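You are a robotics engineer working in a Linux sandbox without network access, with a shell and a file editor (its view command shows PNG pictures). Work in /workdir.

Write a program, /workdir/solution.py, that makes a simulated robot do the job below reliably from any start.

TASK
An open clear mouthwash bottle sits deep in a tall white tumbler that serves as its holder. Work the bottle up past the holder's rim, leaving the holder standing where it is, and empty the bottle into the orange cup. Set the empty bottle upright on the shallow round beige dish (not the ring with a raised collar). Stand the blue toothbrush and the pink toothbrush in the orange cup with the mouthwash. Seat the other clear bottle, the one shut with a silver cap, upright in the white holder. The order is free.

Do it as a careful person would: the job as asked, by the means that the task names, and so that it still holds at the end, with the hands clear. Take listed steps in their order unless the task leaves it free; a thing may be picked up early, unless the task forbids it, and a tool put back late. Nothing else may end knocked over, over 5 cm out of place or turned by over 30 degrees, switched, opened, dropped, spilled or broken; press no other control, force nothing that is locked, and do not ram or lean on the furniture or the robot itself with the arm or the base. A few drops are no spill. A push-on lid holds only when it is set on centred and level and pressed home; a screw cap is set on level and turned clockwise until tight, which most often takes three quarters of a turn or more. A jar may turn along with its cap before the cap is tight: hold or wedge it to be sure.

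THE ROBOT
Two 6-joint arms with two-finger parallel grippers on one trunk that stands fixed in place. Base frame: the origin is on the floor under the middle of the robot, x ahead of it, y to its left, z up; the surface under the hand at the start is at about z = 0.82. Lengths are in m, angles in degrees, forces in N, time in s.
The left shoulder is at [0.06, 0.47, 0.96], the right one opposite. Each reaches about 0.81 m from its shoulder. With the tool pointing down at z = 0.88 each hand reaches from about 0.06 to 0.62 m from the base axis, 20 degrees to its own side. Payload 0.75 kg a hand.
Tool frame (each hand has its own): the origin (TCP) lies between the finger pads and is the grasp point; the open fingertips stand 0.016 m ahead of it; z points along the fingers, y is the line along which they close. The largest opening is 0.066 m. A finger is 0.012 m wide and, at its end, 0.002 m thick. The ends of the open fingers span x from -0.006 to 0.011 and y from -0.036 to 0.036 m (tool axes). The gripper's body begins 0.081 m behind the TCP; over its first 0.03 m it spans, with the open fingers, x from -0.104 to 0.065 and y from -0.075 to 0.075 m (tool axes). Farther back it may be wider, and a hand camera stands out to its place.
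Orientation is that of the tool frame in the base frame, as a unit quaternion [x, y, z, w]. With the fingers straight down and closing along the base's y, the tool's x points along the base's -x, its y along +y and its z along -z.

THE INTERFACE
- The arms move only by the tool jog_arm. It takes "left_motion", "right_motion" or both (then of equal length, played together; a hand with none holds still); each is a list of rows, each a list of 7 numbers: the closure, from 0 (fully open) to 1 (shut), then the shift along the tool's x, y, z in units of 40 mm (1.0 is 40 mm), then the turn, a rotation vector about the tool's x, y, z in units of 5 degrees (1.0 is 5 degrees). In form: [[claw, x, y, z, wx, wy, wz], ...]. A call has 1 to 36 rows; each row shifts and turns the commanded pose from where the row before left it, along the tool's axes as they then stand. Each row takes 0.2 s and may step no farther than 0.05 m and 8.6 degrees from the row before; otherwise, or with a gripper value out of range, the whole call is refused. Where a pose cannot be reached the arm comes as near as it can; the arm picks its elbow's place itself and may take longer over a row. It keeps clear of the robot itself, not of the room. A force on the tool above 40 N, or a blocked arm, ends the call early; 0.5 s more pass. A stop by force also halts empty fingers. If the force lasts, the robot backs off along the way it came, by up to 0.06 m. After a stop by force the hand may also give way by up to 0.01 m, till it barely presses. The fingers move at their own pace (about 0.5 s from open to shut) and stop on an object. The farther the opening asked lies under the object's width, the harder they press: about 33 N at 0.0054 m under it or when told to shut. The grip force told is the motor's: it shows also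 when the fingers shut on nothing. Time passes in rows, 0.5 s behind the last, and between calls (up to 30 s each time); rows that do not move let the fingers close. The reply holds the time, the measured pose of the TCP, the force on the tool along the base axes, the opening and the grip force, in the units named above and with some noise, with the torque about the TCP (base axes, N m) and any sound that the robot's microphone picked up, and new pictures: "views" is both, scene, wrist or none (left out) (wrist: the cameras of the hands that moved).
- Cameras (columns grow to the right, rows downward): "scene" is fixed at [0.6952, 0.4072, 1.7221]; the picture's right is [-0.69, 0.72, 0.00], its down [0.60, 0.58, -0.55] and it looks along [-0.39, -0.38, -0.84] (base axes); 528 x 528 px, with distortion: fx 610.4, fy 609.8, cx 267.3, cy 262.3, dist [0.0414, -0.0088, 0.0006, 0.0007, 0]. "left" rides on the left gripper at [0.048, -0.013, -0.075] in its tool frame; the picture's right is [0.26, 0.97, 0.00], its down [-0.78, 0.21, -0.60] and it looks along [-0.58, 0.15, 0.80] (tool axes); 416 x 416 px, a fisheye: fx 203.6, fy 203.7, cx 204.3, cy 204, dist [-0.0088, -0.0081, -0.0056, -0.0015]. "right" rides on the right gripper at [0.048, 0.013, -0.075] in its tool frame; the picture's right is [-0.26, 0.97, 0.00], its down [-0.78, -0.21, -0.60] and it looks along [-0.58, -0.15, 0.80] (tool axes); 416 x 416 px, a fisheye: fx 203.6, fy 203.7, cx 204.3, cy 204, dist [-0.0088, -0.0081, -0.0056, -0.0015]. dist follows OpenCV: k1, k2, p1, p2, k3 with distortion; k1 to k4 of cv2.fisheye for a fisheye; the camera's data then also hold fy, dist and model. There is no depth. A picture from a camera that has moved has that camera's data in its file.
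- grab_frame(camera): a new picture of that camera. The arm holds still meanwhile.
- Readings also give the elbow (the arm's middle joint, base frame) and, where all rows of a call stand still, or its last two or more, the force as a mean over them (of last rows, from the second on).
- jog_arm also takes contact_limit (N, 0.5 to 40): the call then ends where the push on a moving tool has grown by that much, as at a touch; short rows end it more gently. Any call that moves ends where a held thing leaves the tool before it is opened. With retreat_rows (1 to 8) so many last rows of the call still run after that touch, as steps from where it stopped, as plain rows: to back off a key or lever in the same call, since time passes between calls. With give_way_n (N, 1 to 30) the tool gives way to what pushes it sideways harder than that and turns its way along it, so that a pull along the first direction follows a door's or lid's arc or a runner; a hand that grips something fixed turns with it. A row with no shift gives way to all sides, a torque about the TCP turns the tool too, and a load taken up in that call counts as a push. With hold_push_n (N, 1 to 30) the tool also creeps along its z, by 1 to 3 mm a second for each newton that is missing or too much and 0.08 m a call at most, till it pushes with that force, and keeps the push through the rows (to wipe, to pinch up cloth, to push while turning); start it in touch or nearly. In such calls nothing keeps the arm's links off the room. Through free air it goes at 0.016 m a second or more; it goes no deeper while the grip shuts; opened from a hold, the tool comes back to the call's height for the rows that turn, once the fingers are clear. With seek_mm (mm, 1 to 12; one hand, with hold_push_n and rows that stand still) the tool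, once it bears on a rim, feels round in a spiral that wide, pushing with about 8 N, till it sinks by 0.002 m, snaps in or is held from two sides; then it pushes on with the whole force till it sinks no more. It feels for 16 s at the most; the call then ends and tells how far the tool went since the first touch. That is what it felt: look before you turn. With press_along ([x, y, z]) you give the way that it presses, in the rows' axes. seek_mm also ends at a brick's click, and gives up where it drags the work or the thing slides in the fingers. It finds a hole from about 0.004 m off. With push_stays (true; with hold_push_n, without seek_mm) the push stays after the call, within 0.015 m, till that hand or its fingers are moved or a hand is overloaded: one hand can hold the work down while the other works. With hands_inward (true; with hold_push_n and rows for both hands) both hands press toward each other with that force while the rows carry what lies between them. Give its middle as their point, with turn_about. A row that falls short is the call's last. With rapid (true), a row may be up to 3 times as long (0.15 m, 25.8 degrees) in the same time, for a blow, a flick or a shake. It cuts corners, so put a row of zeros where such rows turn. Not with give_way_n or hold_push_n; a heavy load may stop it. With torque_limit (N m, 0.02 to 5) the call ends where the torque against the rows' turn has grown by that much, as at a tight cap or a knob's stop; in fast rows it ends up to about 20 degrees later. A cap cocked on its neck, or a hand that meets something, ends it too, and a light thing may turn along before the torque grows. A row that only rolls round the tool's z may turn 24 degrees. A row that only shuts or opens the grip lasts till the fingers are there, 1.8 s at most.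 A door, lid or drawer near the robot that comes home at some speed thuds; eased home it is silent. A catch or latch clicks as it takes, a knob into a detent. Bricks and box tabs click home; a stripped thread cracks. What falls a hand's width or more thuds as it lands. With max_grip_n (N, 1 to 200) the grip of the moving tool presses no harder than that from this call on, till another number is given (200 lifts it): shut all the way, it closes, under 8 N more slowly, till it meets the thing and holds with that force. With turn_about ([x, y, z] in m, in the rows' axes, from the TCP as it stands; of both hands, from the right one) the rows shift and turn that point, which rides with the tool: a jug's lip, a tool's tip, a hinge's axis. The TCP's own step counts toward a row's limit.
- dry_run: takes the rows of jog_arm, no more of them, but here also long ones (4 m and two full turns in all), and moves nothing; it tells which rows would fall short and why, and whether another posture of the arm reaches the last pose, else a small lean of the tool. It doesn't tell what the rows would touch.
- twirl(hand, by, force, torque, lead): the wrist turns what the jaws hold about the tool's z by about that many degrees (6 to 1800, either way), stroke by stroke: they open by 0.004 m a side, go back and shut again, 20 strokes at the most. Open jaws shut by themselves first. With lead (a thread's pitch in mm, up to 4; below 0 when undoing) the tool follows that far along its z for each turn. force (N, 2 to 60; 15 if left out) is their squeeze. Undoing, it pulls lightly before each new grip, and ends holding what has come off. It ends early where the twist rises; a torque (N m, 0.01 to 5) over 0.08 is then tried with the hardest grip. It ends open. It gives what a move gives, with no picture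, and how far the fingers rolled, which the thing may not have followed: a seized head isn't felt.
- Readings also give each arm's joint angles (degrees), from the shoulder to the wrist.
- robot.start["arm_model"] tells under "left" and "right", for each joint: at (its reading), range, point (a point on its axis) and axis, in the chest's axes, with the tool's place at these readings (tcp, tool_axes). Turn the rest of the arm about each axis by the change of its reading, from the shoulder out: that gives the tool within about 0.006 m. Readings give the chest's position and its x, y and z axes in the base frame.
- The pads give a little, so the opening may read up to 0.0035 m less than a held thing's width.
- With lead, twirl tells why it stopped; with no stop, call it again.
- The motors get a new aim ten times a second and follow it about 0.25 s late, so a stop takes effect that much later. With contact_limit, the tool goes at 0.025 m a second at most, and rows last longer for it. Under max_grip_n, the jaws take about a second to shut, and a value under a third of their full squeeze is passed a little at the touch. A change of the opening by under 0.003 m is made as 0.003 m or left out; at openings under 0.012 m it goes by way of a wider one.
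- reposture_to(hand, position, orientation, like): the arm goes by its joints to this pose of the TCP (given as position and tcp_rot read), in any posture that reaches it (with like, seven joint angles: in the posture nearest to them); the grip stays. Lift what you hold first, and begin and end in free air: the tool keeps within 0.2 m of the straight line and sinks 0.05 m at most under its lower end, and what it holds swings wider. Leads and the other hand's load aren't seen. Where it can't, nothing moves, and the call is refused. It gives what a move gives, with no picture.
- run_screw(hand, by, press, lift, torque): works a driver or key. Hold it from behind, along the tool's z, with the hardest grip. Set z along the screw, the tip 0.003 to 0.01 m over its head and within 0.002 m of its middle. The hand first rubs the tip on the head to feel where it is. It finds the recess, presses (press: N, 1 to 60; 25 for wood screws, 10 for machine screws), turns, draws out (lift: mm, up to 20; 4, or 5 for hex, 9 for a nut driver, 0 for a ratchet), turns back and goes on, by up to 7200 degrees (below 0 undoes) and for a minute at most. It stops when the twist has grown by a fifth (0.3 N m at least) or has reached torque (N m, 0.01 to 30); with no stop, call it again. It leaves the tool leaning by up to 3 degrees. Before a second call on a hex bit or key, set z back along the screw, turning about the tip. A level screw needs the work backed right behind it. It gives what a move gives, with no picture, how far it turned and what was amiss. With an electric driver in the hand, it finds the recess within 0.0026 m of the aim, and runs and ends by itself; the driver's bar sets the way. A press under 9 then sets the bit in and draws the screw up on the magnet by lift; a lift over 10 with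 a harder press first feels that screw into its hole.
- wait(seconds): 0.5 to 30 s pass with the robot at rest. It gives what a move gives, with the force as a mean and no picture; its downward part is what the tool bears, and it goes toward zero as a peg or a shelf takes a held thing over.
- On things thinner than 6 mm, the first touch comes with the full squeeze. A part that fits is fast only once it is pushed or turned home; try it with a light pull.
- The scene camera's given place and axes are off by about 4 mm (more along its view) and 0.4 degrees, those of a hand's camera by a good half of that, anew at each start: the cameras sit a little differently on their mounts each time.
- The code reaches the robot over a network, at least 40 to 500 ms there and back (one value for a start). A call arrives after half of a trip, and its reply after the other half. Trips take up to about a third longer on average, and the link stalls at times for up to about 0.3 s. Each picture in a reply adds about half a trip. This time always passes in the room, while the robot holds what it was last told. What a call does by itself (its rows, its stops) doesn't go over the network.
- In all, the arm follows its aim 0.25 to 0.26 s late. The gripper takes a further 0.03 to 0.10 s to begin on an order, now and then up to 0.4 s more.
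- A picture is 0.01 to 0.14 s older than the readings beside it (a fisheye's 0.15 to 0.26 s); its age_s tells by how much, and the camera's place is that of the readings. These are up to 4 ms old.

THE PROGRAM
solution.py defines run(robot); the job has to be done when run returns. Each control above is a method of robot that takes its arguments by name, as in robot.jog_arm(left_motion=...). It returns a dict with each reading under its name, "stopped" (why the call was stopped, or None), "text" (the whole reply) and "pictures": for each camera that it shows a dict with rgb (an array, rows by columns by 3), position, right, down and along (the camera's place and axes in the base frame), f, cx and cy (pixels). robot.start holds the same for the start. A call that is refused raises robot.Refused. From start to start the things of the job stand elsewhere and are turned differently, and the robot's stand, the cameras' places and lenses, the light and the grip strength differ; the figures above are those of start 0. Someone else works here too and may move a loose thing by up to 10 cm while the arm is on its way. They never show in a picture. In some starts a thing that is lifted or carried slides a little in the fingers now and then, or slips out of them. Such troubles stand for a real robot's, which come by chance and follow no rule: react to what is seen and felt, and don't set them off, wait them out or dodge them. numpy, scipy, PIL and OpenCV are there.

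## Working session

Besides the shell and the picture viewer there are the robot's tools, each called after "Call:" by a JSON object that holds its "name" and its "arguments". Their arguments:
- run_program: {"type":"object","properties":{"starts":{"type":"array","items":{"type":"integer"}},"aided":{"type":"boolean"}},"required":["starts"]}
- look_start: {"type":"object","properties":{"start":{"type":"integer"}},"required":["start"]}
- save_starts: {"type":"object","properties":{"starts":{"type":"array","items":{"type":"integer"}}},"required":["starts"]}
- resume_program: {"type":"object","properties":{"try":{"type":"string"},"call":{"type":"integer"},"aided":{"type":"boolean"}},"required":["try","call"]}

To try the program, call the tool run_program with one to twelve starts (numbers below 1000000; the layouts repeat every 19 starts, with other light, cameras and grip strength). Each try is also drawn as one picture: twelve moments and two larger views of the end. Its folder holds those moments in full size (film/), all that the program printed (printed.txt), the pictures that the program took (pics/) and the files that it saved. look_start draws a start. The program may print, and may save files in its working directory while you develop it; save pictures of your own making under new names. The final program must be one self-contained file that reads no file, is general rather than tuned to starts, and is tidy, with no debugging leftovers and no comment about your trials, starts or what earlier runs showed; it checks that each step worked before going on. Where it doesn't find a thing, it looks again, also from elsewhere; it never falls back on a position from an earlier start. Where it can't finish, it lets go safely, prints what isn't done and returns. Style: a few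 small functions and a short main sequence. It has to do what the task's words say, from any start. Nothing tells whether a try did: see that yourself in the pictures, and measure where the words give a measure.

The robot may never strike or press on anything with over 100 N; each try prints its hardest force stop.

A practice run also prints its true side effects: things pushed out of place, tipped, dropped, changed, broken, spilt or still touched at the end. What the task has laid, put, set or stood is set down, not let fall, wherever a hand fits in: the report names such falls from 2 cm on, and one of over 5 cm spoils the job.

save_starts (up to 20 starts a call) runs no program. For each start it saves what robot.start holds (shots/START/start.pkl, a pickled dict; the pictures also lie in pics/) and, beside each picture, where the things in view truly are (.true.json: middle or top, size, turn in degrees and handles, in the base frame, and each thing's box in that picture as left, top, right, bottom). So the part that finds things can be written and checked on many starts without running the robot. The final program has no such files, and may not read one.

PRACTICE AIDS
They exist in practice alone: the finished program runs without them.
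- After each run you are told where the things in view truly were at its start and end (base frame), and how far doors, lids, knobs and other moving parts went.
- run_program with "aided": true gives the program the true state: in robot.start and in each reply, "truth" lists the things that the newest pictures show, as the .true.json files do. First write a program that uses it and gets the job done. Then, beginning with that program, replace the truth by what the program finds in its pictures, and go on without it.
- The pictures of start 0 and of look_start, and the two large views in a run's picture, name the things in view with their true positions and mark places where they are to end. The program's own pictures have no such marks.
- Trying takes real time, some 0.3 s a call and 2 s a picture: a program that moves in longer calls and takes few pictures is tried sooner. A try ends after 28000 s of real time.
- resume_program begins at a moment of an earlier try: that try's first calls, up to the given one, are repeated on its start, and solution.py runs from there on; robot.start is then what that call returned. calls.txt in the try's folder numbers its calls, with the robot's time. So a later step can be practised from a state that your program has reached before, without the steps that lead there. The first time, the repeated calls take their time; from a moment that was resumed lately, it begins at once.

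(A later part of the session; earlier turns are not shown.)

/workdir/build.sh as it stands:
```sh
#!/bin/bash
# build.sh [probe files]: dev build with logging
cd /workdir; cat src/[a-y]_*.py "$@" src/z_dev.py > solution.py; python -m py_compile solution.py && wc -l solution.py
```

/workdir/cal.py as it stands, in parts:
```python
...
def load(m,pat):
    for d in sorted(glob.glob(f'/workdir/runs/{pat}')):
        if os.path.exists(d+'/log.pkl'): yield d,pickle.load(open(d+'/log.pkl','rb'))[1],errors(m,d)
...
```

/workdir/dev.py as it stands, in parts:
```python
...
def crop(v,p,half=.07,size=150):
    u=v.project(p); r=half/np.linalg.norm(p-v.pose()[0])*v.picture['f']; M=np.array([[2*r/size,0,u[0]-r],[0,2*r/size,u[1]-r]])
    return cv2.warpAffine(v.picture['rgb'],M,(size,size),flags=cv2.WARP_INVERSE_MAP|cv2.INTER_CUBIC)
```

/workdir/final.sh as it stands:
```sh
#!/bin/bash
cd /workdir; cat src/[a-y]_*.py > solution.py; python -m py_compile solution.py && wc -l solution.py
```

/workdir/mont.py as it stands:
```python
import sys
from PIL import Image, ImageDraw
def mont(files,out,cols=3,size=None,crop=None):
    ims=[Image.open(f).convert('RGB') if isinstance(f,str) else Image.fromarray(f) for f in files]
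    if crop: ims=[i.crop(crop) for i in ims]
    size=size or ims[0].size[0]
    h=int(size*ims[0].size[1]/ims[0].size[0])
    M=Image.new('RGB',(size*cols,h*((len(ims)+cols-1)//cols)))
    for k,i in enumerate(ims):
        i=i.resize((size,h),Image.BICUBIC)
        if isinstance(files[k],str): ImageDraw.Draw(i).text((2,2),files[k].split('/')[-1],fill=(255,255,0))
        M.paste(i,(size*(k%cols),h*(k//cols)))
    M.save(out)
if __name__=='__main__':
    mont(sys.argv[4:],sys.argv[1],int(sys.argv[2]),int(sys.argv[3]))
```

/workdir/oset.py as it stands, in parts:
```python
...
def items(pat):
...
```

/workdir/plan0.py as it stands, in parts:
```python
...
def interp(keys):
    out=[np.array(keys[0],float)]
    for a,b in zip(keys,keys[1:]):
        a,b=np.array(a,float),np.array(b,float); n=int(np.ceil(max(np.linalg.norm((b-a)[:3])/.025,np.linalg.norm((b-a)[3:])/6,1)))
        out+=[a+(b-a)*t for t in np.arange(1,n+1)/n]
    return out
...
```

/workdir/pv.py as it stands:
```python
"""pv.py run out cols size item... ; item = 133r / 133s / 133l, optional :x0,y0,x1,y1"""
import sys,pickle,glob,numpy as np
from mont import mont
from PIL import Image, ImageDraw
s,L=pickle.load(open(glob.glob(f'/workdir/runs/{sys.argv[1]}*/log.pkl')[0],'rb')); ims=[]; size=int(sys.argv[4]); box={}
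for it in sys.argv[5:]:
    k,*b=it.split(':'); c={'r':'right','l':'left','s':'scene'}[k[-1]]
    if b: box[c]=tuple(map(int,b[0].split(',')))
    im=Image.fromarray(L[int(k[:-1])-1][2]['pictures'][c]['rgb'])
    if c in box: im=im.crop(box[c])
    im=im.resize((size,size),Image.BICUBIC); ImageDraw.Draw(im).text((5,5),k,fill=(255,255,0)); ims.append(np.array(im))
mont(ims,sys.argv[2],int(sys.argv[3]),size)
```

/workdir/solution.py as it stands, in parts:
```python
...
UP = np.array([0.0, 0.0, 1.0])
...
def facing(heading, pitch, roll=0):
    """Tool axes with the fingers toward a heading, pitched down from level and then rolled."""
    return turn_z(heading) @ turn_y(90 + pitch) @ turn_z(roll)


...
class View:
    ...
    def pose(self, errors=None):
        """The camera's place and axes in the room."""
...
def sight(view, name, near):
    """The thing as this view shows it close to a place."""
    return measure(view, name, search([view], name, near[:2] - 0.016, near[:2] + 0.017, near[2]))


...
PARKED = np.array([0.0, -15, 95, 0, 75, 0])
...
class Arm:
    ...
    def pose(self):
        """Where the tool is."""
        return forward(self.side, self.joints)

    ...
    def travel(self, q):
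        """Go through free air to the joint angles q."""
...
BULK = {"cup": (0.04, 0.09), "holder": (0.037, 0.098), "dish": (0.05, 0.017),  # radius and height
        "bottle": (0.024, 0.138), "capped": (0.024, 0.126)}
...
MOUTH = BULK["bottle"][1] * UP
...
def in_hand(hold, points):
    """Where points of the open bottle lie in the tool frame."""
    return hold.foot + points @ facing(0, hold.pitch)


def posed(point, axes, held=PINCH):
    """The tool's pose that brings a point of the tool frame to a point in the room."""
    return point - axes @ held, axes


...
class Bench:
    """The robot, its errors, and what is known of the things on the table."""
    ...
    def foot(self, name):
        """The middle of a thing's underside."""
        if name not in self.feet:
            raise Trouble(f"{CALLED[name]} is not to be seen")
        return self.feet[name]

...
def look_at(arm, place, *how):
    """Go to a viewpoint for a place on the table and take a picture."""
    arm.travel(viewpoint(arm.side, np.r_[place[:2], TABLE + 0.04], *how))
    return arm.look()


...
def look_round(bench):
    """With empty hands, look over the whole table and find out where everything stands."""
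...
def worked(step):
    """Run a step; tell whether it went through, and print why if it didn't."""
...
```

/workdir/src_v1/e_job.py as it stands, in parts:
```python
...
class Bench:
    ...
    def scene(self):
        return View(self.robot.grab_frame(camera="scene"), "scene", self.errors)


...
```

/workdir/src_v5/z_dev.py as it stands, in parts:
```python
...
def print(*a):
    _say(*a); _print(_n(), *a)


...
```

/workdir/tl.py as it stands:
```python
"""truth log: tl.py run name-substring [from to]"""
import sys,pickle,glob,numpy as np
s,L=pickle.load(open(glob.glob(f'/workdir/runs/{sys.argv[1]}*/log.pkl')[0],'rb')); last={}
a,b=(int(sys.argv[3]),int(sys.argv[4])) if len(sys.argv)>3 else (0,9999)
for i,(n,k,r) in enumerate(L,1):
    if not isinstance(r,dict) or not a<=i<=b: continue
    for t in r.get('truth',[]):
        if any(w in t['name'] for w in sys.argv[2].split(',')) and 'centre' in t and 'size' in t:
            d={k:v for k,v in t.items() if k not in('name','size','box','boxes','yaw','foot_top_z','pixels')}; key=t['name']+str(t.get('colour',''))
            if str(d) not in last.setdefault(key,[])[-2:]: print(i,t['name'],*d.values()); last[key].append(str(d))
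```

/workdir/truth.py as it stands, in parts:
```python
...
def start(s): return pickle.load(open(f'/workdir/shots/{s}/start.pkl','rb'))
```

View /workdir/v/pc022.png

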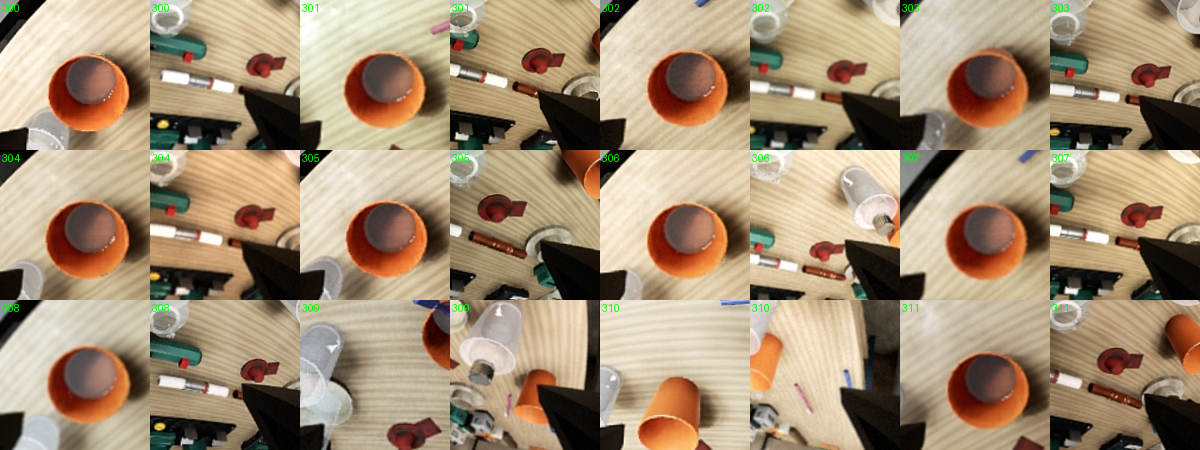

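```bash
cd /workdir && cat > pourcheck.py <<'E'
"""pourcheck.py runglob out: bottle before the pour, cup from above after it, bottle after it"""
import sys,glob,os,numpy as np
from PIL import Image, ImageDraw
ds=sorted(glob.glob('/workdir/runs/'+sys.argv[1])); S=140; cols=3
M=Image.new('RGB',(3*S*cols,S*((len(ds)+cols-1)//cols)))
for n,d in enumerate(ds):
    waits=[int(l.split()[0]) for l in open(d+'/calls.txt') if l.split()[-1]=='wait']
    if not waits: continue
    ps=sorted(glob.glob(d+'/pics/*.png')); num=lambda p:int(os.path.basename(p)[:3])
    l=[p for p in ps if p.endswith('left.png') and num(p)>waits[-1]][0]
    r=[p for p in ps if p.endswith('right.png') and p>l][0]
    b=[p for p in ps if p.endswith('right.png') and num(p)<waits[0]][-4]
    h=[p for p in ps if p.endswith('right.png') and num(p)>waits[-1]][0]
    for j,(p,box) in enumerate(((b,(60,60,360,360)),(h,(60,60,360,360)),(l,(130,60,250,180)))):
        im=Image.open(p).convert('RGB').crop(box).resize((S,S),Image.BICUBIC); ImageDraw.Draw(im).text((2,2),d[-3:],fill=(0,255,0))
        M.paste(im,((n%cols*3+j)*S,n//cols*S))
M.save(sys.argv[2])
E
python pourcheck.py '022_*' v/pc022.png
```

```text
(no output)
```

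View /workdir/v/pc022.png

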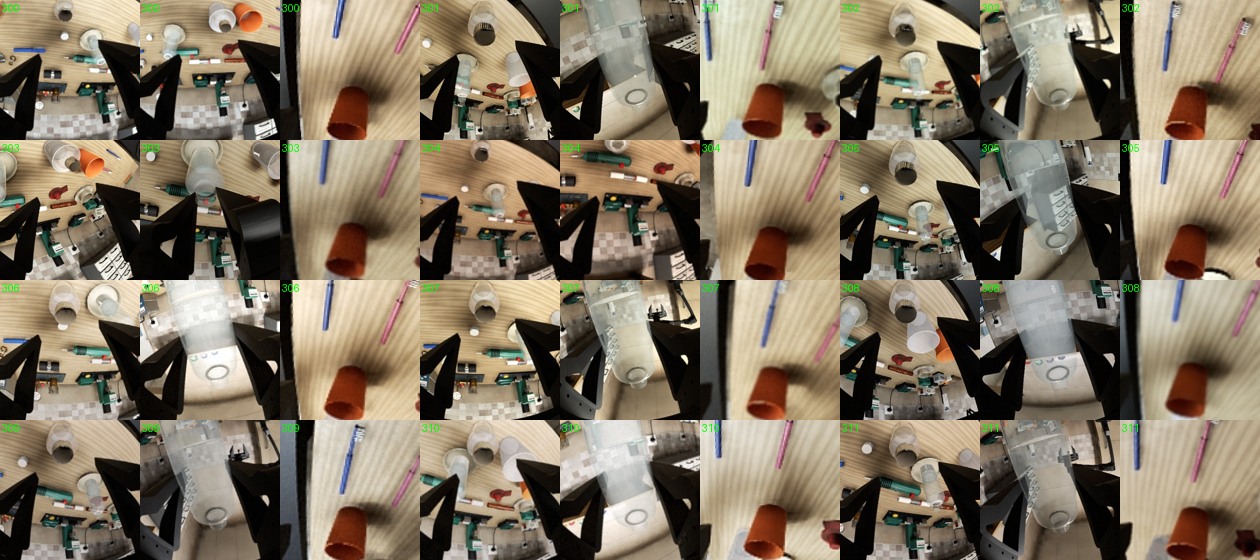

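```bash
cd /workdir && cat runs/022_start310/pics/008_left.json | tr -d ' \n' | cut -c1-600; echo; python - <<'E'
import glob,json,os
for p in sorted(glob.glob('/workdir/runs/022_start310/pics/*.json'))[14:46]:
    j=json.load(open(p)); print(os.path.basename(p)[:-5],[round(x,2) for x in j['position']],[round(x,2) for x in j['along']])
E
```

```text
{"position":[0.2451,0.312,1.2143],"right":[0.4411,0.8961,-0.0493],"down":[0.6365,-0.2737,0.7211],"along":[0.6328,-0.3494,-0.691],"f":203.6,"cx":204.3,"cy":204.0,"fy":203.7,"dist":[-0.0088,-0.0081,-0.0056,-0.0015],"model":"fisheye","age_s":0.171}

035_right [0.21, -0.23, 1.06] [0.45, 0.87, -0.18]
040_right [0.32, -0.16, 1.15] [0.62, 0.44, -0.65]
042_right [0.32, -0.16, 1.07] [0.62, 0.44, -0.66]
051_right [0.32, -0.16, 1.06] [0.61, 0.44, -0.66]
055_right [0.41, -0.24, 1.09] [0.71, 0.24, -0.66]
068_right [0.41, -0.24, 1.15] [0.72, 0.25, -0.65]
072_right [0.31, -0.24, 1.13] [0.66, 0.36, -0.65]
074_right [0.31, -0.24, 1.05] [0.66, 0.36, -0.66]
081_right [0.32, -0.16, 1.13] [0.61, 0.44, -0.66]
097_right [0.32, -0.16, 1.13] [0.62, 0.45, -0.64]
100_right [0.4, -0.25, 1.1] [0.84, 0.31, -0.44]
109_right [0.39, -0.24, 1.02] [0.91, 0.16, 0.39]
111_left [0.41, 0.4, 1.11] [0.17, -0.92, -0.36]
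112_right [0.34, 0.0, 1.02] [0.92, -0.11, 0.37]
115_right [0.34, 0.11, 0.97] [0.83, -0.51, -0.24]
117_right [0.37, 0.11, 0.99] [0.68, -0.51, -0.53]
130_right [0.26, -0.25, 1.15] [0.73, 0.52, -0.45]
148_left [0.35, 0.07, 1.14] [0.59, -0.42, -0.69]
151_right [0.4, -0.25, 1.1] [0.84, 0.32, -0.43]
155_left [0.25, 0.31, 1.21] [0.66, -0.3, -0.69]
157_left [0.16, 0.28, 1.13] [0.89, -0.02, -0.45]
159_left [0.29, 0.3, 1.21] [0.32, -0.69, -0.65]
161_left [0.29, 0.29, 0.97] [0.18, -0.84, -0.51]
164_left [0.29, 0.29, 0.91] [0.17, -0.85, -0.5]
176_scene [0.58, -0.66, 1.54] [-0.32, 0.69, -0.65]
178_left [0.25, 0.31, 1.22] [0.66, -0.3, -0.69]
180_left [0.33, 0.17, 1.21] [0.21, -0.74, -0.64]
182_left [0.28, 0.2, 1.09] [0.65, -0.58, -0.48]
184_left [0.19, 0.08, 1.12] [0.88, -0.13, -0.46]
188_right [0.12, -0.44, 1.28] [0.63, 0.08, -0.77]
190_right [0.25, -0.45, 1.23] [0.56, 0.53, -0.64]
192_right [0.15, -0.3, 1.28] [0.59, 0.24, -0.77]
```

```bash
cd /workdir && cat > pourcheck.py <<'E'
"""pourcheck.py runglob out: held bottle before the pour, after it, and the cup from above after it"""
import sys,glob,os,json,numpy as np
from PIL import Image, ImageDraw
ds=sorted(glob.glob('/workdir/runs/'+sys.argv[1])); S=140; cols=3
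M=Image.new('RGB',(3*S*cols,S*((len(ds)+cols-1)//cols)))
for n,d in enumerate(ds):
    ps=sorted(glob.glob(d+'/pics/*.png')); J={p:json.load(open(p[:-3]+'json')) for p in ps}
    side=[k for k,p in enumerate(ps) if p.endswith('left.png') and J[p]['along'][1]<-.85 and abs(J[p]['along'][2]+.36)<.12 and 1.05<J[p]['position'][2]<1.17
          and all(q.endswith('right.png') for q in ps[k+1:k+5]) and ps[k-1].endswith('right.png')]
    if not side: print(d,'no pour'); continue
    first,last=side[0],side[-1]
    l=[p for p in ps[last+5:] if p.endswith('left.png')][0]
    for j,(p,box) in enumerate(((ps[first-1],(70,20,370,320)),(ps[last+4],(70,20,370,320)),(l,(130,60,250,180)))):
        im=Image.open(p).convert('RGB').crop(box).resize((S,S),Image.BICUBIC); ImageDraw.Draw(im).text((2,2),d.split('start')[-1],fill=(0,255,0))
        M.paste(im,((n%cols*3+j)*S,n//cols*S))
M.save(sys.argv[2])
E
python pourcheck.py '022_*' v/pc022.png
```

```text
/workdir/runs/022_start302 no pour
```

View /workdir/v/pc022.png

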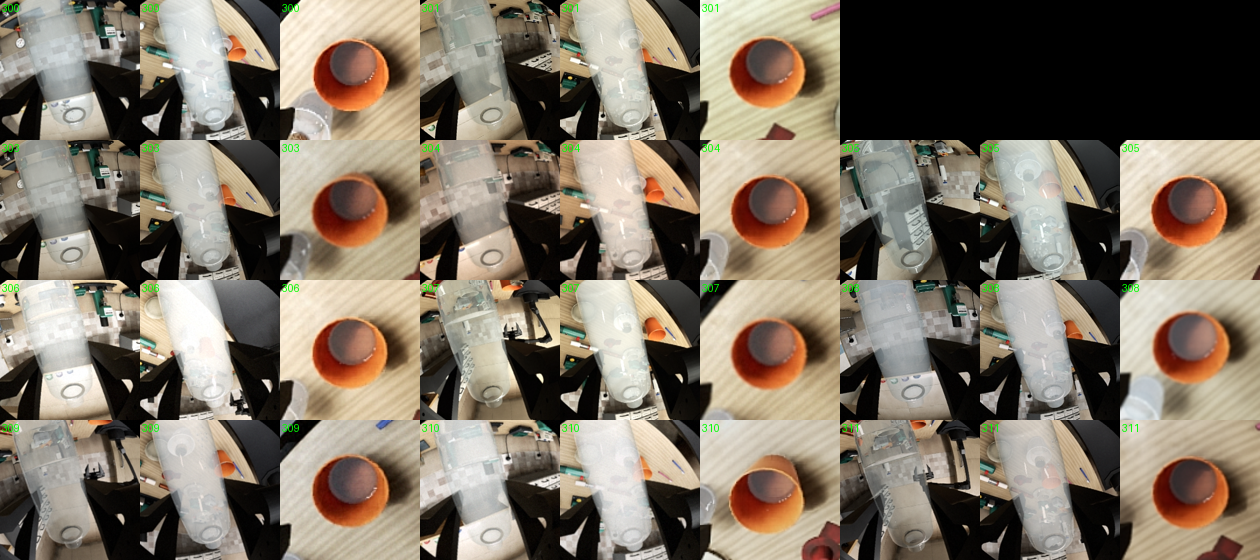

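```bash
cd /workdir && python - <<'E'
import pickle,glob,numpy as np
s,L=pickle.load(open('runs/020_start67/log.pkl','rb'))
keys=set()
for n,k,r in L:
    if isinstance(r,dict):
        for t in r.get('truth',[]):
            if 'mouthwash' in t['name'] or 'bleed' in t['name']: keys|=set(t)
print(keys)
print(set(k for n,kk,r in L if isinstance(r,dict) for k in r))
w=[i for i,(n,k,r) in enumerate(L) if n=='wait'][0]
for i in range(w-9,w+3):
    r=L[i][2]
    if isinstance(r,dict): print(i+1,L[i][0],r['t'],r['right_force'],r['right_torque'],[ {k:v for k,v in t.items() if k not in('box','size','name')} for t in r.get('truth',[]) if 'mouthwash' in t['name']], [l for l in r['text'].split('\n') if 'sound' in l or 'heard' in l])
E
grep -il "fill\|ml" shots/0/*.true.json shots/0/pics/*.true.json 2>/dev/null | head -3
```

```text
{'centre', 'foot_top_z', 'top', 'size', 'tilt', 'name', 'yaw'}
{'left_width', 'left_elbow', 'left_tcp_rot', 't', "left joints allow a turn about the tool's z of", 'right_mean force', 'right_width', 'right_grip_force', 'stopped', 'right_position', 'chest position', 'truth', 'right_force', 'taken', 'right_tcp_rot', 'pictures', 'left_mean force', 'left_joint angles', "right joints allow a turn about the tool's z of", 'right_torque', 'left_torque', 'left_position', 'right_elbow', 'left_force', 'right_joint angles', 'chest axes', 'left_grip_force', 'text'}
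94 jog_arm 178.5 [-5.1, -14.8, -0.8] [-0.05, -0.21, -0.27] [{'centre': [0.383, -0.004, 1.044], 'yaw': 84.0, 'tilt': 1, 'foot_top_z': [0.974, 1.113]}] []
95 jog_arm 183.1 [-6.3, -21.0, 0.4] [-0.11, -0.17, -0.05] [{'centre': [0.368, 0.073, 0.947], 'yaw': 45.0, 'tilt': 58, 'foot_top_z': [0.882, 1.012]}] []
96 jog_arm 184.1 [-6.2, -21.0, 1.3] [-0.15, -0.17, 0.0] [{'centre': [0.368, 0.074, 0.947], 'yaw': 45.0, 'tilt': 58, 'foot_top_z': [0.882, 1.012]}] []
97 jog_arm 188.2 [-7.7, -21.5, 0.4] [-0.17, 0.0, -0.23] [{'centre': [0.384, 0.08, 0.951], 'yaw': 6.0, 'tilt': 83, 'foot_top_z': [0.91, 0.993]}] []
98 jog_arm 189.2 [-4.6, -16.2, 1.5] [-0.08, 0.14, -0.16] [{'centre': [0.384, 0.081, 0.951], 'yaw': 6.0, 'tilt': 83, 'foot_top_z': [0.91, 0.993]}] []
99 jog_arm 192.8 [7.3, 27.3, -4.2] [-0.2, -0.04, -0.27] [{'centre': [0.399, 0.071, 0.965], 'yaw': -26.0, 'tilt': 103, 'foot_top_z': [0.916, 1.014]}] []
100 jog_arm 193.9 [1.2, 8.4, -7.0] [-0.04, 0.1, -0.2] [{'centre': [0.402, 0.071, 0.971], 'yaw': -27.0, 'tilt': 104, 'foot_top_z': [0.921, 1.02]}] []
101 jog_arm 196.8 [8.2, 26.0, -2.7] [-0.16, 0.11, -0.38] [{'centre': [0.413, 0.054, 0.986], 'yaw': -45.0, 'tilt': 120, 'foot_top_z': [0.923, 1.05]}] []
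102 jog_arm 200.3 [7.5, 22.3, -2.9] [-0.16, 0.14, -0.34] [{'centre': [0.423, 0.024, 1.0], 'yaw': -63.0, 'tilt': 137, 'foot_top_z': [0.93, 1.071]}] []
103 wait 204.0 [5.1, 17.2, -2.4] [-0.11, 0.1, -0.34] [{'centre': [0.423, 0.024, 1.001], 'yaw': -63.0, 'tilt': 137, 'foot_top_z': [0.931, 1.071]}] []
104 jog_arm 209.0 [8.0, 25.7, -3.5] [0.27, 0.19, 0.24] [{'centre': [0.385, 0.078, 0.984], 'yaw': 12.0, 'tilt': 80, 'foot_top_z': [0.939, 1.03]}] []
105 jog_arm 213.7 [5.5, 20.5, -1.8] [0.02, 0.1, -0.3] [{'centre': [0.381, 0.004, 1.07], 'yaw': 83.0, 'tilt': 4, 'foot_top_z': [0.998, 1.141]}] []
```

```bash
cd /workdir && python - <<'E'
from PIL import Image
import glob
d='runs/022_start310/'
ims=[Image.open(d+'pics/100_right.png').crop((110,0,230,120)),Image.open(d+'pics/151_right.png').crop((110,0,230,120))]
print(sorted(glob.glob(d+'pics/*scene.png')), sorted(glob.glob(d+'film/*')), Image.open(glob.glob(d+'film/*')[0]).size)
d='runs/022_start303/'
print(sorted(glob.glob(d+'pics/*scene.png')))
ims+=[Image.open(d+'film/06_241s.png'),Image.open(d+'film/11_764s.png')]
w=ims[2].size[0]/200
ims[2:]=[i.crop([int(w*x) for x in (80,135,125,180)]) for i in ims[2:]]
M=Image.new('RGB',(1280,320))
for k,i in enumerate(ims): M.paste(i.convert('RGB').resize((320,320),Image.BICUBIC),(320*k,0))
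M.save('v/ba.png')
E
```

```text
['runs/022_start310/pics/000_scene.png', 'runs/022_start310/pics/006_scene.png', 'runs/022_start310/pics/176_scene.png'] ['runs/022_start310/film/00_0s.png', 'runs/022_start310/film/01_17s.png', 'runs/022_start310/film/02_34s.png', 'runs/022_start310/film/03_86s.png', 'runs/022_start310/film/04_114s.png', 'runs/022_start310/film/05_135s.png', 'runs/022_start310/film/06_177s.png', 'runs/022_start310/film/07_215s.png', 'runs/022_start310/film/08_267s.png', 'runs/022_start310/film/09_317s.png', 'runs/022_start310/film/10_374s.png', 'runs/022_start310/film/11_444s.png'] (640, 400)
['runs/022_start303/pics/000_scene.png', 'runs/022_start303/pics/006_scene.png', 'runs/022_start303/pics/056_scene.png', 'runs/022_start303/pics/157_scene.png', 'runs/022_start303/pics/250_scene.png', 'runs/022_start303/pics/295_scene.png']
```

View /workdir/v/ba.png

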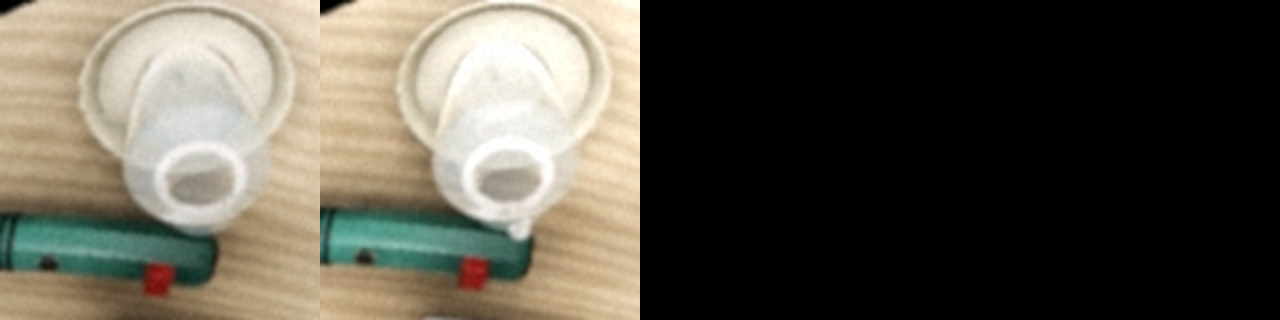

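```bash
cd /workdir && cp solution.py final_v1.py && grep -n wait runs/022_start301/calls.txt && sed -n 112,128p runs/022_start301/calls.txt | tr '\n' ';' && cat > p_level.py <<'E'


def pouring(cup, hold, heading, way):
    poses = []
    for roll in np.r_[0:60:4, 60:161:2]:
        axes = facing(heading, np.interp(roll, [0, 70, 110, 160], [hold.pitch, 27, 27, 2]), way * np.interp(roll, [0, 110, 160], [0, 110, 166]))
        lean = axes @ facing(0, hold.pitch).T @ UP
        tilt = np.degrees(np.arccos(lean[2].clip(-1, 1)))
        height = np.interp(tilt, [0, 30, 55, 90, 135], [0.205, 0.14, 0.078, 0.044, 0.037])
        back = np.interp(tilt, [55, 90, 135], [0.02, 0.015, 0.003]) / max(np.linalg.norm(lean[:2]), 0.3)
        mouth = cup + (BULK["cup"][1] + height) * UP - back * lean * [1, 1, 0]
        poses.append(posed(mouth, axes, in_hand(hold, MOUTH)))
    return poses


def run(robot):
    bench = Bench(robot)
    look_round(bench)
    for k in range(2):
        bench.right.travel(PARKED)
        for how in ((0.2, 75), (0.2, 75, 20)):
            view = look_at(bench.left, bench.foot("cup"), *how)
            print(k, sight(view, "cup", bench.foot("cup")).foot, view.pose()[0])
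        if k == 0:
            worked(partial(pour, bench))
E
./build.sh p_level.py
```

```text
98:98 178.2 s wait
112 210.8 s jog_arm;113 211.7 s jog_arm;114 212.9 s jog_arm;115 217.1 s jog_arm;116 220.6 s reposture_to;117 222.7 s reposture_to;118 223.5 s jog_arm;119 225.2 s reposture_to;120 226.7 s reposture_to;121 227.5 s jog_arm;122 229.2 s reposture_to;123 230.7 s reposture_to;124 231.4 s jog_arm;125 233.1 s reposture_to;126 233.8 s jog_arm;127 236.8 s reposture_to;128 237.6 s jog_arm;1352 solution.py
```

Call:
{"name": "resume_program", "arguments": {"try": "022_start301", "call": 121, "aided": true}}

```text
start 301: the program ran to its end; ended at 406 s after 86 calls; force stops 0; side effects: none; picture: runs/023_start301/film.png
truly, at the start (base frame, m): mouthwash bottle middle [0.32, -0.02, 0.894], turned 90.0 degrees; bleed cup middle [0.386, 0.154, 0.865], turned -39.0 degrees; soil pipe dust cap middle [0.436, -0.146, 0.828], turned -177.0 degrees; toothbrush middle [0.264, 0.306, 0.825], turned 162.0 degrees; bleed cup top [0.386, 0.154, 0.824], turned -39.0 degrees; toothbrush middle [0.364, 0.306, 0.825], turned 161.0 degrees; face toner bottle middle [0.256, -0.202, 0.881], turned -43.0 degrees; tumbler top [0.32, -0.02, 0.825], turned 90.0 degrees; lid middle [0.256, -0.202, 0.938], turned -43.0 degrees; toothbrush tumbler middle [0.32, -0.02, 0.869], turned 90.0 degrees; screwdriver switch middle [0.523, -0.111, 0.862], slid to 0.0 (shut 0.0, open 0.014); toilet floor flange middle [0.535, 0.25, 0.84], turned 90.0 degrees; cordless screwdriver middle [0.521, -0.18, 0.837], turned 90.0 degrees; flush valve flapper middle [0.515, 0.077, 0.835], turned 120.0 degrees; lid middle [0.42, -0.29, 0.828], turned 90.0 degrees; battery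 pack middle [0.53, 0.4, 0.851], turned 90.0 degrees
truly, at the end (base frame, m): mouthwash bottle middle [0.437, -0.146, 0.893], turned 164.0 degrees; bleed cup middle [0.386, 0.154, 0.865], turned -39.0 degrees; soil pipe dust cap middle [0.437, -0.146, 0.828], turned -177.0 degrees; toothbrush middle [0.264, 0.306, 0.825], turned 162.0 degrees; bleed cup top [0.386, 0.154, 0.824], turned -39.0 degrees; toothbrush middle [0.364, 0.306, 0.825], turned 161.0 degrees; face toner bottle middle [0.319, -0.02, 0.886], turned -37.0 degrees; tumbler top [0.319, -0.02, 0.825], turned 90.0 degrees; lid middle [0.319, -0.02, 0.943], turned -37.0 degrees; toilet floor flange middle [0.535, 0.25, 0.84], turned 90.0 degrees; toothbrush tumbler middle [0.319, -0.02, 0.869], turned 90.0 degrees; flush valve flapper middle [0.515, 0.077, 0.835], turned 120.0 degrees; copper press joint middle [0.6, 0.14, 0.833], turned -90.0 degrees; battery pack middle [0.53, 0.4, 0.851], turned 90.0 degrees; detail scrubbing brush middle [0.501, -0.43, 0.827], turned 95.0 degrees; battery pack middle [0.62, 0.35, 0.851], turned 90.0 degrees
truly, parts that move: screwdriver switch slides from 0 (shut) to 14 (open) mm: 0 at the start, 0 to 0 on the way, 0 at the end; hose clip band slides from -37 (shut) to 37 (open) mm: 0 at the start, 0 to 0 on the way, 0 at the end; moisture meter switch slides from 0 (shut) to 14 (open) mm: 0 at the start, 0 to 0 on the way, 0 at the end; silicone dispenser plunger slides from 0 (shut) to 16 (open) mm: -0 at the start, -0 to -0 on the way, -0 at the end
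33 0 [0.39 0.16 0.82] [0.32 0.22 1.04]
35 0 [0.39 0.15 0.82] [0.31 0.2  1.04]
59 refused reposture_to it found no way there; nothing moved
62 refused reposture_to it found no way there; nothing moved
84 1 [0.39 0.16 0.82] [0.32 0.22 1.04]
86 1 [0.39 0.15 0.82] [0.3  0.2  1.04]
```

```bash
cd /workdir && ./final.sh && cmp solution.py final_v1.py && echo "final restored" && python - <<'E'
import pickle,numpy as np
s,L=pickle.load(open('runs/023_start301/log.pkl','rb'))
print('tilts',[(i,t['tilt']) for i,(n,k,r) in enumerate(L,1) if isinstance(r,dict) for t in r.get('truth',[]) if 'mouthwash' in t['name'] and t.get('tilt',0)>60])
E
python pv.py 023_start301 v/level.png 4 320 33l:110,45,260,195 84l 35l 86l
```

```text
1270 solution.py
final restored
tilts [(51, 84), (52, 84), (53, 105), (54, 105), (55, 128), (56, 162), (57, 162), (58, 80)]
```

View /workdir/v/level.png

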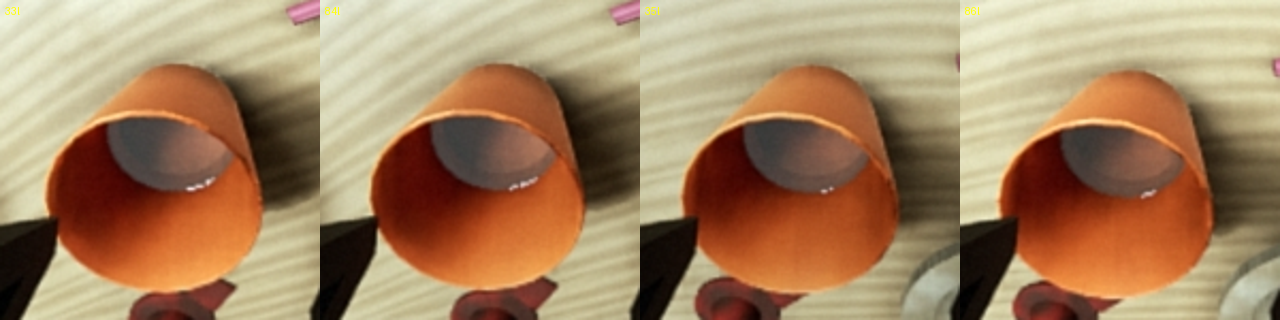

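```bash
cd /workdir && ./build.sh
```

```text
1327 solution.py
```

Call:
{"name": "run_program", "arguments": {"starts": [300,303,305], "aided": true}}

```text
start 300: the program ran to its end; ended at 402 s after 183 calls; force stops 0; side effects: none; picture: runs/024_start300/film.png
truly, at the start (base frame, m): mouthwash bottle middle [0.32, -0.07, 0.894], turned 90.0 degrees; bleed cup middle [0.317, 0.023, 0.865], turned -92.0 degrees; soil pipe dust cap middle [0.421, -0.232, 0.828], turned -64.0 degrees; toothbrush middle [0.264, 0.257, 0.825], turned 162.0 degrees; bleed cup top [0.317, 0.023, 0.824], turned -92.0 degrees; toothbrush middle [0.364, 0.257, 0.825], turned 161.0 degrees; face toner bottle middle [0.302, -0.361, 0.881], turned -129.0 degrees; lid middle [0.302, -0.361, 0.938], turned -129.0 degrees; toothbrush tumbler middle [0.32, -0.07, 0.869], turned 90.0 degrees; screwdriver switch middle [0.523, -0.16, 0.862], slid to 0.0 (shut 0.0, open 0.014); lid middle [0.42, -0.34, 0.828], turned 90.0 degrees; cordless screwdriver middle [0.521, -0.23, 0.837], turned 90.0 degrees; flush valve flapper middle [0.515, 0.027, 0.835], turned 120.0 degrees; toilet floor flange middle [0.535, 0.2, 0.84], turned 90.0 degrees
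truly, at the end (base frame, m): mouthwash bottle middle [0.426, -0.232, 0.893], turned 147.0 degrees; bleed cup middle [0.316, 0.019, 0.865], turned -92.0 degrees; soil pipe dust cap middle [0.422, -0.232, 0.828], turned -64.0 degrees; toothbrush middle [0.302, 0.004, 0.889], turned -87.0 degrees; toothbrush middle [0.315, -0.001, 0.889], turned -69.0 degrees; face toner bottle middle [0.32, -0.069, 0.886], turned -95.0 degrees; tumbler top [0.319, -0.069, 0.825], turned 90.0 degrees; detail scrubbing brush middle [0.501, -0.48, 0.827], turned 95.0 degrees; battery pack middle [0.53, 0.35, 0.851], turned 90.0 degrees; lid middle [0.42, -0.34, 0.828], turned 90.0 degrees; new tap cartridge middle [0.58, -0.46, 0.848], turned 90.0 degrees; cistern fill nozzle middle [0.56, -0.57, 0.841], turned 90.0 degrees; battery pack middle [0.62, 0.4, 0.851], turned 90.0 degrees; hose clip band middle [0.619, -0.37, 0.847], slid to 0.0 (shut -0.037, open 0.037); battery pack middle [0.62, 0.3, 0.851], turned 90.0 degrees; shower rose middle [0.56, -0.655, 0.84], turned 90.0 degrees
truly, parts that move: screwdriver switch slides from 0 (shut) to 14 (open) mm: 0 at the start, 0 to 0 on the way, 0 at the end; hose clip band slides from -37 (shut) to 37 (open) mm: 0 at the start, 0 to 0 on the way, 0 at the end; moisture meter switch slides from 0 (shut) to 14 (open) mm: 0 at the start, 0 to 0 on the way, 0 at the end; silicone dispenser plunger slides from 0 (shut) to 16 (open) mm: -0 at the start, -0 to -0 on the way, -0 at the end
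100 refused reposture_to it found no way there; nothing moved

start 303: the program ran to its end; ended at 344 s after 187 calls; force stops 0; side effects: none; picture: runs/024_start303/film.png
truly, at the start (base frame, m): mouthwash bottle middle [0.32, -0.12, 0.894], turned 90.0 degrees; bleed cup middle [0.333, 0.004, 0.865], turned -66.0 degrees; soil pipe dust cap middle [0.384, -0.264, 0.828], turned -174.0 degrees; toothbrush middle [0.264, 0.207, 0.825], turned 162.0 degrees; bleed cup top [0.333, 0.004, 0.824], turned -66.0 degrees; toothbrush middle [0.364, 0.207, 0.825], turned 161.0 degrees; face toner bottle middle [0.287, -0.316, 0.881], turned -106.0 degrees; lid middle [0.287, -0.316, 0.938], turned -106.0 degrees; toothbrush tumbler middle [0.32, -0.12, 0.869], turned 90.0 degrees; sponge middle [0.37, 0.65, 0.836]; screwdriver switch middle [0.523, -0.21, 0.862], slid to 0.0 (shut 0.0, open 0.014); sealant pot middle [0.52, 0.43, 0.84], turned 90.0 degrees; damp timber batten middle [0.505, 0.56, 0.832], turned 90.0 degrees; lid middle [0.42, -0.39, 0.828], turned 90.0 degrees; cordless screwdriver middle [0.521, -0.28, 0.837], turned 90.0 degrees; battery pack middle [0.53, 0.3, 0.851], turned 90.0 degrees
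truly, at the end (base frame, m): mouthwash bottle middle [0.383, -0.265, 0.893], turned 160.0 degrees; bleed cup middle [0.335, 0.002, 0.865], turned -65.0 degrees; soil pipe dust cap middle [0.386, -0.262, 0.828], turned -174.0 degrees; toothbrush middle [0.32, -0.015, 0.888], turned -63.0 degrees; toothbrush middle [0.336, -0.019, 0.891], turned -109.0 degrees; face toner bottle middle [0.32, -0.118, 0.886], turned -82.0 degrees; tumbler top [0.32, -0.119, 0.825], turned 90.0 degrees; sealant pot middle [0.52, 0.43, 0.84], turned 90.0 degrees; lid middle [0.42, -0.39, 0.828], turned 90.0 degrees; damp timber batten middle [0.505, 0.56, 0.832], turned 90.0 degrees; detail scrubbing brush middle [0.501, -0.53, 0.827], turned 95.0 degrees; moisture meter switch middle [0.593, 0.491, 0.854], slid to 0.0 (shut 0.0, open 0.014); new tap cartridge middle [0.58, -0.51, 0.848], turned 90.0 degrees; battery pack middle [0.53, 0.3, 0.851], turned 90.0 degrees; moisture meter middle [0.6, 0.529, 0.834], turned -100.0 degrees; sponge middle [0.37, 0.65, 0.836]
truly, parts that move: screwdriver switch slides from 0 (shut) to 14 (open) mm: 0 at the start, 0 to 0 on the way, 0 at the end; moisture meter switch slides from 0 (shut) to 14 (open) mm: 0 at the start, 0 to 0 on the way, 0 at the end; silicone dispenser plunger slides from 0 (shut) to 16 (open) mm: -0 at the start, -0 to -0 on the way, -0 at the end; hose clip band slides from -37 (shut) to 37 (open) mm: 0 at the start, 0 to 0 on the way, 0 at the end
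99 refused reposture_to it found no way there; nothing moved

start 305: the program ran to its end; ended at 344 s after 183 calls; force stops 0; side effects: none; picture: runs/024_start305/film.png
truly, at the start (base frame, m): mouthwash bottle middle [0.32, -0.02, 0.894], turned 90.0 degrees; bleed cup middle [0.33, 0.096, 0.865], turned 154.0 degrees; soil pipe dust cap middle [0.42, -0.076, 0.828], turned -1.0 degrees; toothbrush middle [0.264, 0.306, 0.825], turned 162.0 degrees; bleed cup top [0.33, 0.096, 0.824], turned 154.0 degrees; toothbrush middle [0.364, 0.306, 0.825], turned 161.0 degrees; face toner bottle middle [0.268, -0.247, 0.881], turned -126.0 degrees; tumbler top [0.32, -0.02, 0.825], turned 90.0 degrees; lid middle [0.268, -0.247, 0.938], turned -126.0 degrees; toothbrush tumbler middle [0.32, -0.02, 0.869], turned 90.0 degrees; screwdriver switch middle [0.523, -0.111, 0.862], slid to 0.0 (shut 0.0, open 0.014); cordless screwdriver middle [0.521, -0.18, 0.837], turned 90.0 degrees; lid middle [0.42, -0.29, 0.828], turned 90.0 degrees; toilet floor flange middle [0.535, 0.25, 0.84], turned 90.0 degrees; flush valve flapper middle [0.515, 0.077, 0.835], turned 120.0 degrees; battery pack middle [0.53, 0.4, 0.851], turned 90.0 degrees
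truly, at the end (base frame, m): mouthwash bottle middle [0.427, -0.073, 0.893], turned 121.0 degrees; bleed cup middle [0.332, 0.086, 0.865], turned 156.0 degrees; soil pipe dust cap middle [0.421, -0.075, 0.828], turned -1.0 degrees; toothbrush middle [0.317, 0.071, 0.888], turned -46.0 degrees; toothbrush middle [0.326, 0.064, 0.891], turned -95.0 degrees; face toner bottle middle [0.32, -0.019, 0.886], turned -116.0 degrees; tumbler top [0.32, -0.02, 0.825], turned 90.0 degrees; battery pack middle [0.53, 0.4, 0.851], turned 90.0 degrees; detail scrubbing brush middle [0.501, -0.43, 0.827], turned 95.0 degrees; cistern fill nozzle middle [0.56, -0.52, 0.841], turned 90.0 degrees; new tap cartridge middle [0.58, -0.41, 0.848], turned 90.0 degrees; battery pack middle [0.62, 0.45, 0.851], turned 90.0 degrees; lid middle [0.42, -0.29, 0.828], turned 90.0 degrees; shower rose middle [0.56, -0.605, 0.84], turned 90.0 degrees; battery pack middle [0.62, 0.35, 0.851], turned 90.0 degrees; hose clip band middle [0.618, -0.32, 0.847], slid to 0.0 (shut -0.037, open 0.037)
truly, parts that move: screwdriver switch slides from 0 (shut) to 14 (open) mm: 0 at the start, 0 to 0 on the way, 0 at the end; hose clip band slides from -37 (shut) to 37 (open) mm: 0 at the start, 0 to 0 on the way, 0 at the end; moisture meter switch slides from 0 (shut) to 14 (open) mm: 0 at the start, 0 to 0 on the way, 0 at the end
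100 refused reposture_to it found no way there; nothing moved
103 refused reposture_to it found no way there; nothing moved
```

```bash
cd /workdir && ./final.sh && python tl.py 024_start305 "bleed cup" | tail -12; grep -n "grip\|release\|touch_down" runs/024_start305/notes.txt | tail -9; python - <<'E'
import pickle,numpy as np
np.set_printoptions(precision=1,suppress=True,linewidth=200)
s,L=pickle.load(open('runs/024_start300/log.pkl','rb'))
for i in range(99,122):
    n,k,r=L[i-1]
    if isinstance(r,dict) and ('right_motion' in k or k.get('hand')=='right'): print(i,n[:3],len(k.get('right_motion',[])),np.array(r['right_position'])*1000,r['right_joint angles'],r['right_width'],r['right_force'])
E
```

```text
1270 solution.py
1 bleed cup [0.33, 0.096, 0.865] 0
146 bleed cup [0.331, 0.092, 0.865] 0
174 bleed cup [0.332, 0.086, 0.865] 0
35:115 release 0.0657 [2.6 0.7 1. ]
43:138 touch_down 0.0329 [0.9 0.1 2.2]
44:140 grip 0.0081 [-1.9  0.5 -0.4]
46:146 release 0.0232 [ 0.1 -0.9 -0.7]
52:166 touch_down 0.0329 [-0.4  0.   3.6]
53:168 grip 0.0081 [-1.7  0.9 -0.5]
55:174 release 0.0232 [-0.1 -0.7 -1.8]
57:179 release 0.066 [ 0.3 -0.  -1.3]
58:181 release 0.0657 [-4.6  0.   1.6]
99 jog 20 [312.7  94.9 979.1] [81.2, 40.8, 0.0, 63.7, 114.6, -64.2, -0.3] 0.0445 [5.1, 21.2, -2.7]
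100 jog 20 [ 318.7   27.5 1068.2] [81.3, 23.7, 0.0, 85.4, 95.8, -65.4, -68.1] 0.0445 [2.3, 19.0, -2.9]
102 jog 33 [ 268.7 -211.6 1105.7] [50.0, -23.4, 0.0, 109.4, 2.0, 65.0, 1.7] 0.0445 [7.4, 10.4, 4.6]
103 jog 1 [ 268.2 -212.3 1105.5] [49.9, -23.5, 0.0, 109.4, 2.0, 65.1, 1.7] 0.0445 [7.6, 9.6, 3.0]
104 rep 0 [ 424.8 -237.2 1060.9] [6.3, 5.1, 0.0, 117.7, 90.5, 72.9, -118.1] 0.0445 [-12.5, 0.7, 0.0]
105 jog 11 [ 429.4 -240.   933.8] [6.0, 22.8, 0.0, 123.0, 97.6, 73.9, -143.1] 0.0445 [-0.6, -1.3, 6.0]
106 jog 3 [ 429.4 -240.   918.1] [6.0, 25.4, 0.0, 123.0, 98.2, 74.1, -145.5] 0.0445 [-1.4, 1.0, 4.9]
107 jog 1 [ 429.4 -239.9  914.3] [6.0, 25.9, 0.0, 123.0, 98.3, 74.1, -146.0] 0.0445 [-4.8, -0.1, 5.9]
108 jog 1 [ 429.3 -239.9  912. ] [6.0, 26.3, 0.0, 123.0, 98.4, 74.2, -146.3] 0.0445 [-5.6, 0.1, 6.4]
109 jog 1 [ 429.1 -239.9  907.9] [6.0, 27.1, 0.0, 123.0, 98.6, 74.4, -147.0] 0.0445 [-10.4, -0.3, 5.6]
110 jog 1 [ 430.5 -239.9  905.9] [6.0, 27.6, 0.0, 122.6, 98.7, 74.4, -147.5] 0.0445 [-8.8, -0.8, 5.8]
111 jog 1 [ 431.3 -239.6  903.7] [6.0, 28.0, 0.0, 122.5, 98.8, 74.4, -147.9] 0.0445 [-11.1, -2.1, 5.9]
112 jog 1 [ 431.8 -239.4  903.4] [6.0, 28.3, 0.0, 122.4, 99.1, 74.8, -148.4] 0.0445 [-9.3, -2.3, 10.1]
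113 jog 1 [ 434.1 -239.4  905.4] [6.0, 28.4, 0.0, 122.1, 99.6, 75.0, -148.3] 0.0445 [-3.6, 1.6, -7.0]
114 jog 2 [ 434.3 -239.4  905.9] [6.0, 28.3, 0.0, 122.0, 99.5, 75.0, -148.3] 0.0655 [-1.6, 0.6, -8.4]
115 jog 18 [ 421.9 -298.3 1080.6] [-4.1, 2.6, 0.0, 117.1, 85.1, 82.2, -116.7] 0.0655 [1.8, 1.0, -9.1]
116 rep 0 [ 421.9 -465.8 1134.6] [-0.5, -14.7, 0.0, 95.0, 2.2, 74.6, 1.8] 0.0655 [1.9, -1.1, -4.3]
120 rep 0 [ 421.3 -234.1 1061.9] [32.5, -4.9, 0.0, 100.4, 1.7, 54.8, 2.2] 0.0655 [-0.5, -0.7, 4.8]
121 jog 1 [ 421.1 -233.6 1060.9] [32.5, -4.8, 0.0, 100.4, 1.8, 54.8, 2.2] 0.0655 [-1.0, -0.5, 5.4]
```

```bash
cd /workdir && cat > solution.py <<'E'
def run(robot):
    print(robot.start["text"][:1500])
E
```

```text
(no output)
```

Call:
{"name": "resume_program", "arguments": {"try": "022_start300", "call": 116}}

```text
start 300: the program ran to its end; ended at 261 s after 0 calls; force stops 0; side effects: none; picture: runs/025_start300/film.png
truly, at the start (base frame, m): mouthwash bottle middle [0.32, -0.07, 0.894], turned 90.0 degrees; bleed cup middle [0.317, 0.023, 0.865], turned -92.0 degrees; soil pipe dust cap middle [0.421, -0.232, 0.828], turned -64.0 degrees; toothbrush middle [0.264, 0.257, 0.825], turned 162.0 degrees; bleed cup top [0.317, 0.023, 0.824], turned -92.0 degrees; toothbrush middle [0.364, 0.257, 0.825], turned 161.0 degrees; face toner bottle middle [0.302, -0.361, 0.881], turned -129.0 degrees; lid middle [0.302, -0.361, 0.938], turned -129.0 degrees; toothbrush tumbler middle [0.32, -0.07, 0.869], turned 90.0 degrees; screwdriver switch middle [0.523, -0.16, 0.862], slid to 0.0 (shut 0.0, open 0.014); lid middle [0.42, -0.34, 0.828], turned 90.0 degrees; cordless screwdriver middle [0.521, -0.23, 0.837], turned 90.0 degrees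; flush valve flapper middle [0.515, 0.027, 0.835], turned 120.0 degrees; toilet floor flange middle [0.535, 0.2, 0.84], turned 90.0 degrees
truly, at the end (base frame, m): mouthwash bottle middle [0.424, -0.229, 0.893], turned 67.0 degrees; bleed cup middle [0.317, 0.023, 0.865], turned -92.0 degrees; soil pipe dust cap middle [0.422, -0.231, 0.828], turned -64.0 degrees; toothbrush middle [0.264, 0.257, 0.825], turned 162.0 degrees; bleed cup top [0.317, 0.023, 0.824], turned -92.0 degrees; toothbrush middle [0.364, 0.257, 0.825], turned 161.0 degrees; face toner bottle middle [0.323, -0.066, 0.886], turned -95.0 degrees; tumbler top [0.322, -0.067, 0.825], turned 89.0 degrees; cordless screwdriver middle [0.521, -0.23, 0.837], turned 90.0 degrees; screwdriver switch middle [0.523, -0.16, 0.862], slid to 0.0 (shut 0.0, open 0.014); lid middle [0.42, -0.34, 0.828], turned 90.0 degrees; lid middle [0.323, -0.066, 0.943], turned -95.0 degrees; toothbrush tumbler middle [0.322, -0.067, 0.869], turned 89.0 degrees; multilayer press joint middle [0.6, -0.1, 0.833], turned -90.0 degrees; hose clip band middle [0.619, -0.37, 0.847], slid to 0.0 (shut -0.037, open 0.037); clipped hose coupling middle [0.646, -0.37, 0.841], turned -90.0 degrees
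truly, parts that move: screwdriver switch slides from 0 (shut) to 14 (open) mm: 0 at the start, 0 to 0 on the way, 0 at the end; hose clip band slides from -37 (shut) to 37 (open) mm: 0 at the start, 0 to 0 on the way, 0 at the end
t: 260.4
left_position: [0.3103, 0.3483, 1.0914]
left_tcp_rot: [0.686, 0.644, -0.241, 0.238]
left_force: [1.0, 0.1, -0.4]
left_torque: [0.02, 0.01, 0.0]
left_width: 0.0661
left_grip_force: 0.1
left_joint angles: [-1.3, -19.6, 0.0, 112.9, 39.5, 89.6, -96.2]
left_elbow: [0.015, 0.469, 1.2629]
right_position: [0.4269, -0.2425, 0.9259]
right_tcp_rot: [0.007, 0.767, 0.017, 0.641]
right_force: [6.6, 8.5, -12.6]
right_torque: [-0.01, -0.38, -0.05]
right_width: 0.0659
right_grip_force: 0.0
right_joint angles: [52.8, 17.2, 0.0, 135.9, 59.2, -64.2, -21.3]
right_elbow: [0.1481, -0.354, 1.2289]
right joints allow a turn about the tool's z of: [190.0, -150.0]
chest position: [0.0, -0.0, 0.9602]
chest axes: [[1.0, 0.0, 0.0], [0.0, 1.0, 0.0], [0.0, 0.0, 1.0]]
```

```bash
cd /workdir && ./final.sh && cmp solution.py final_v1.py
```

```text
1270 solution.py
```

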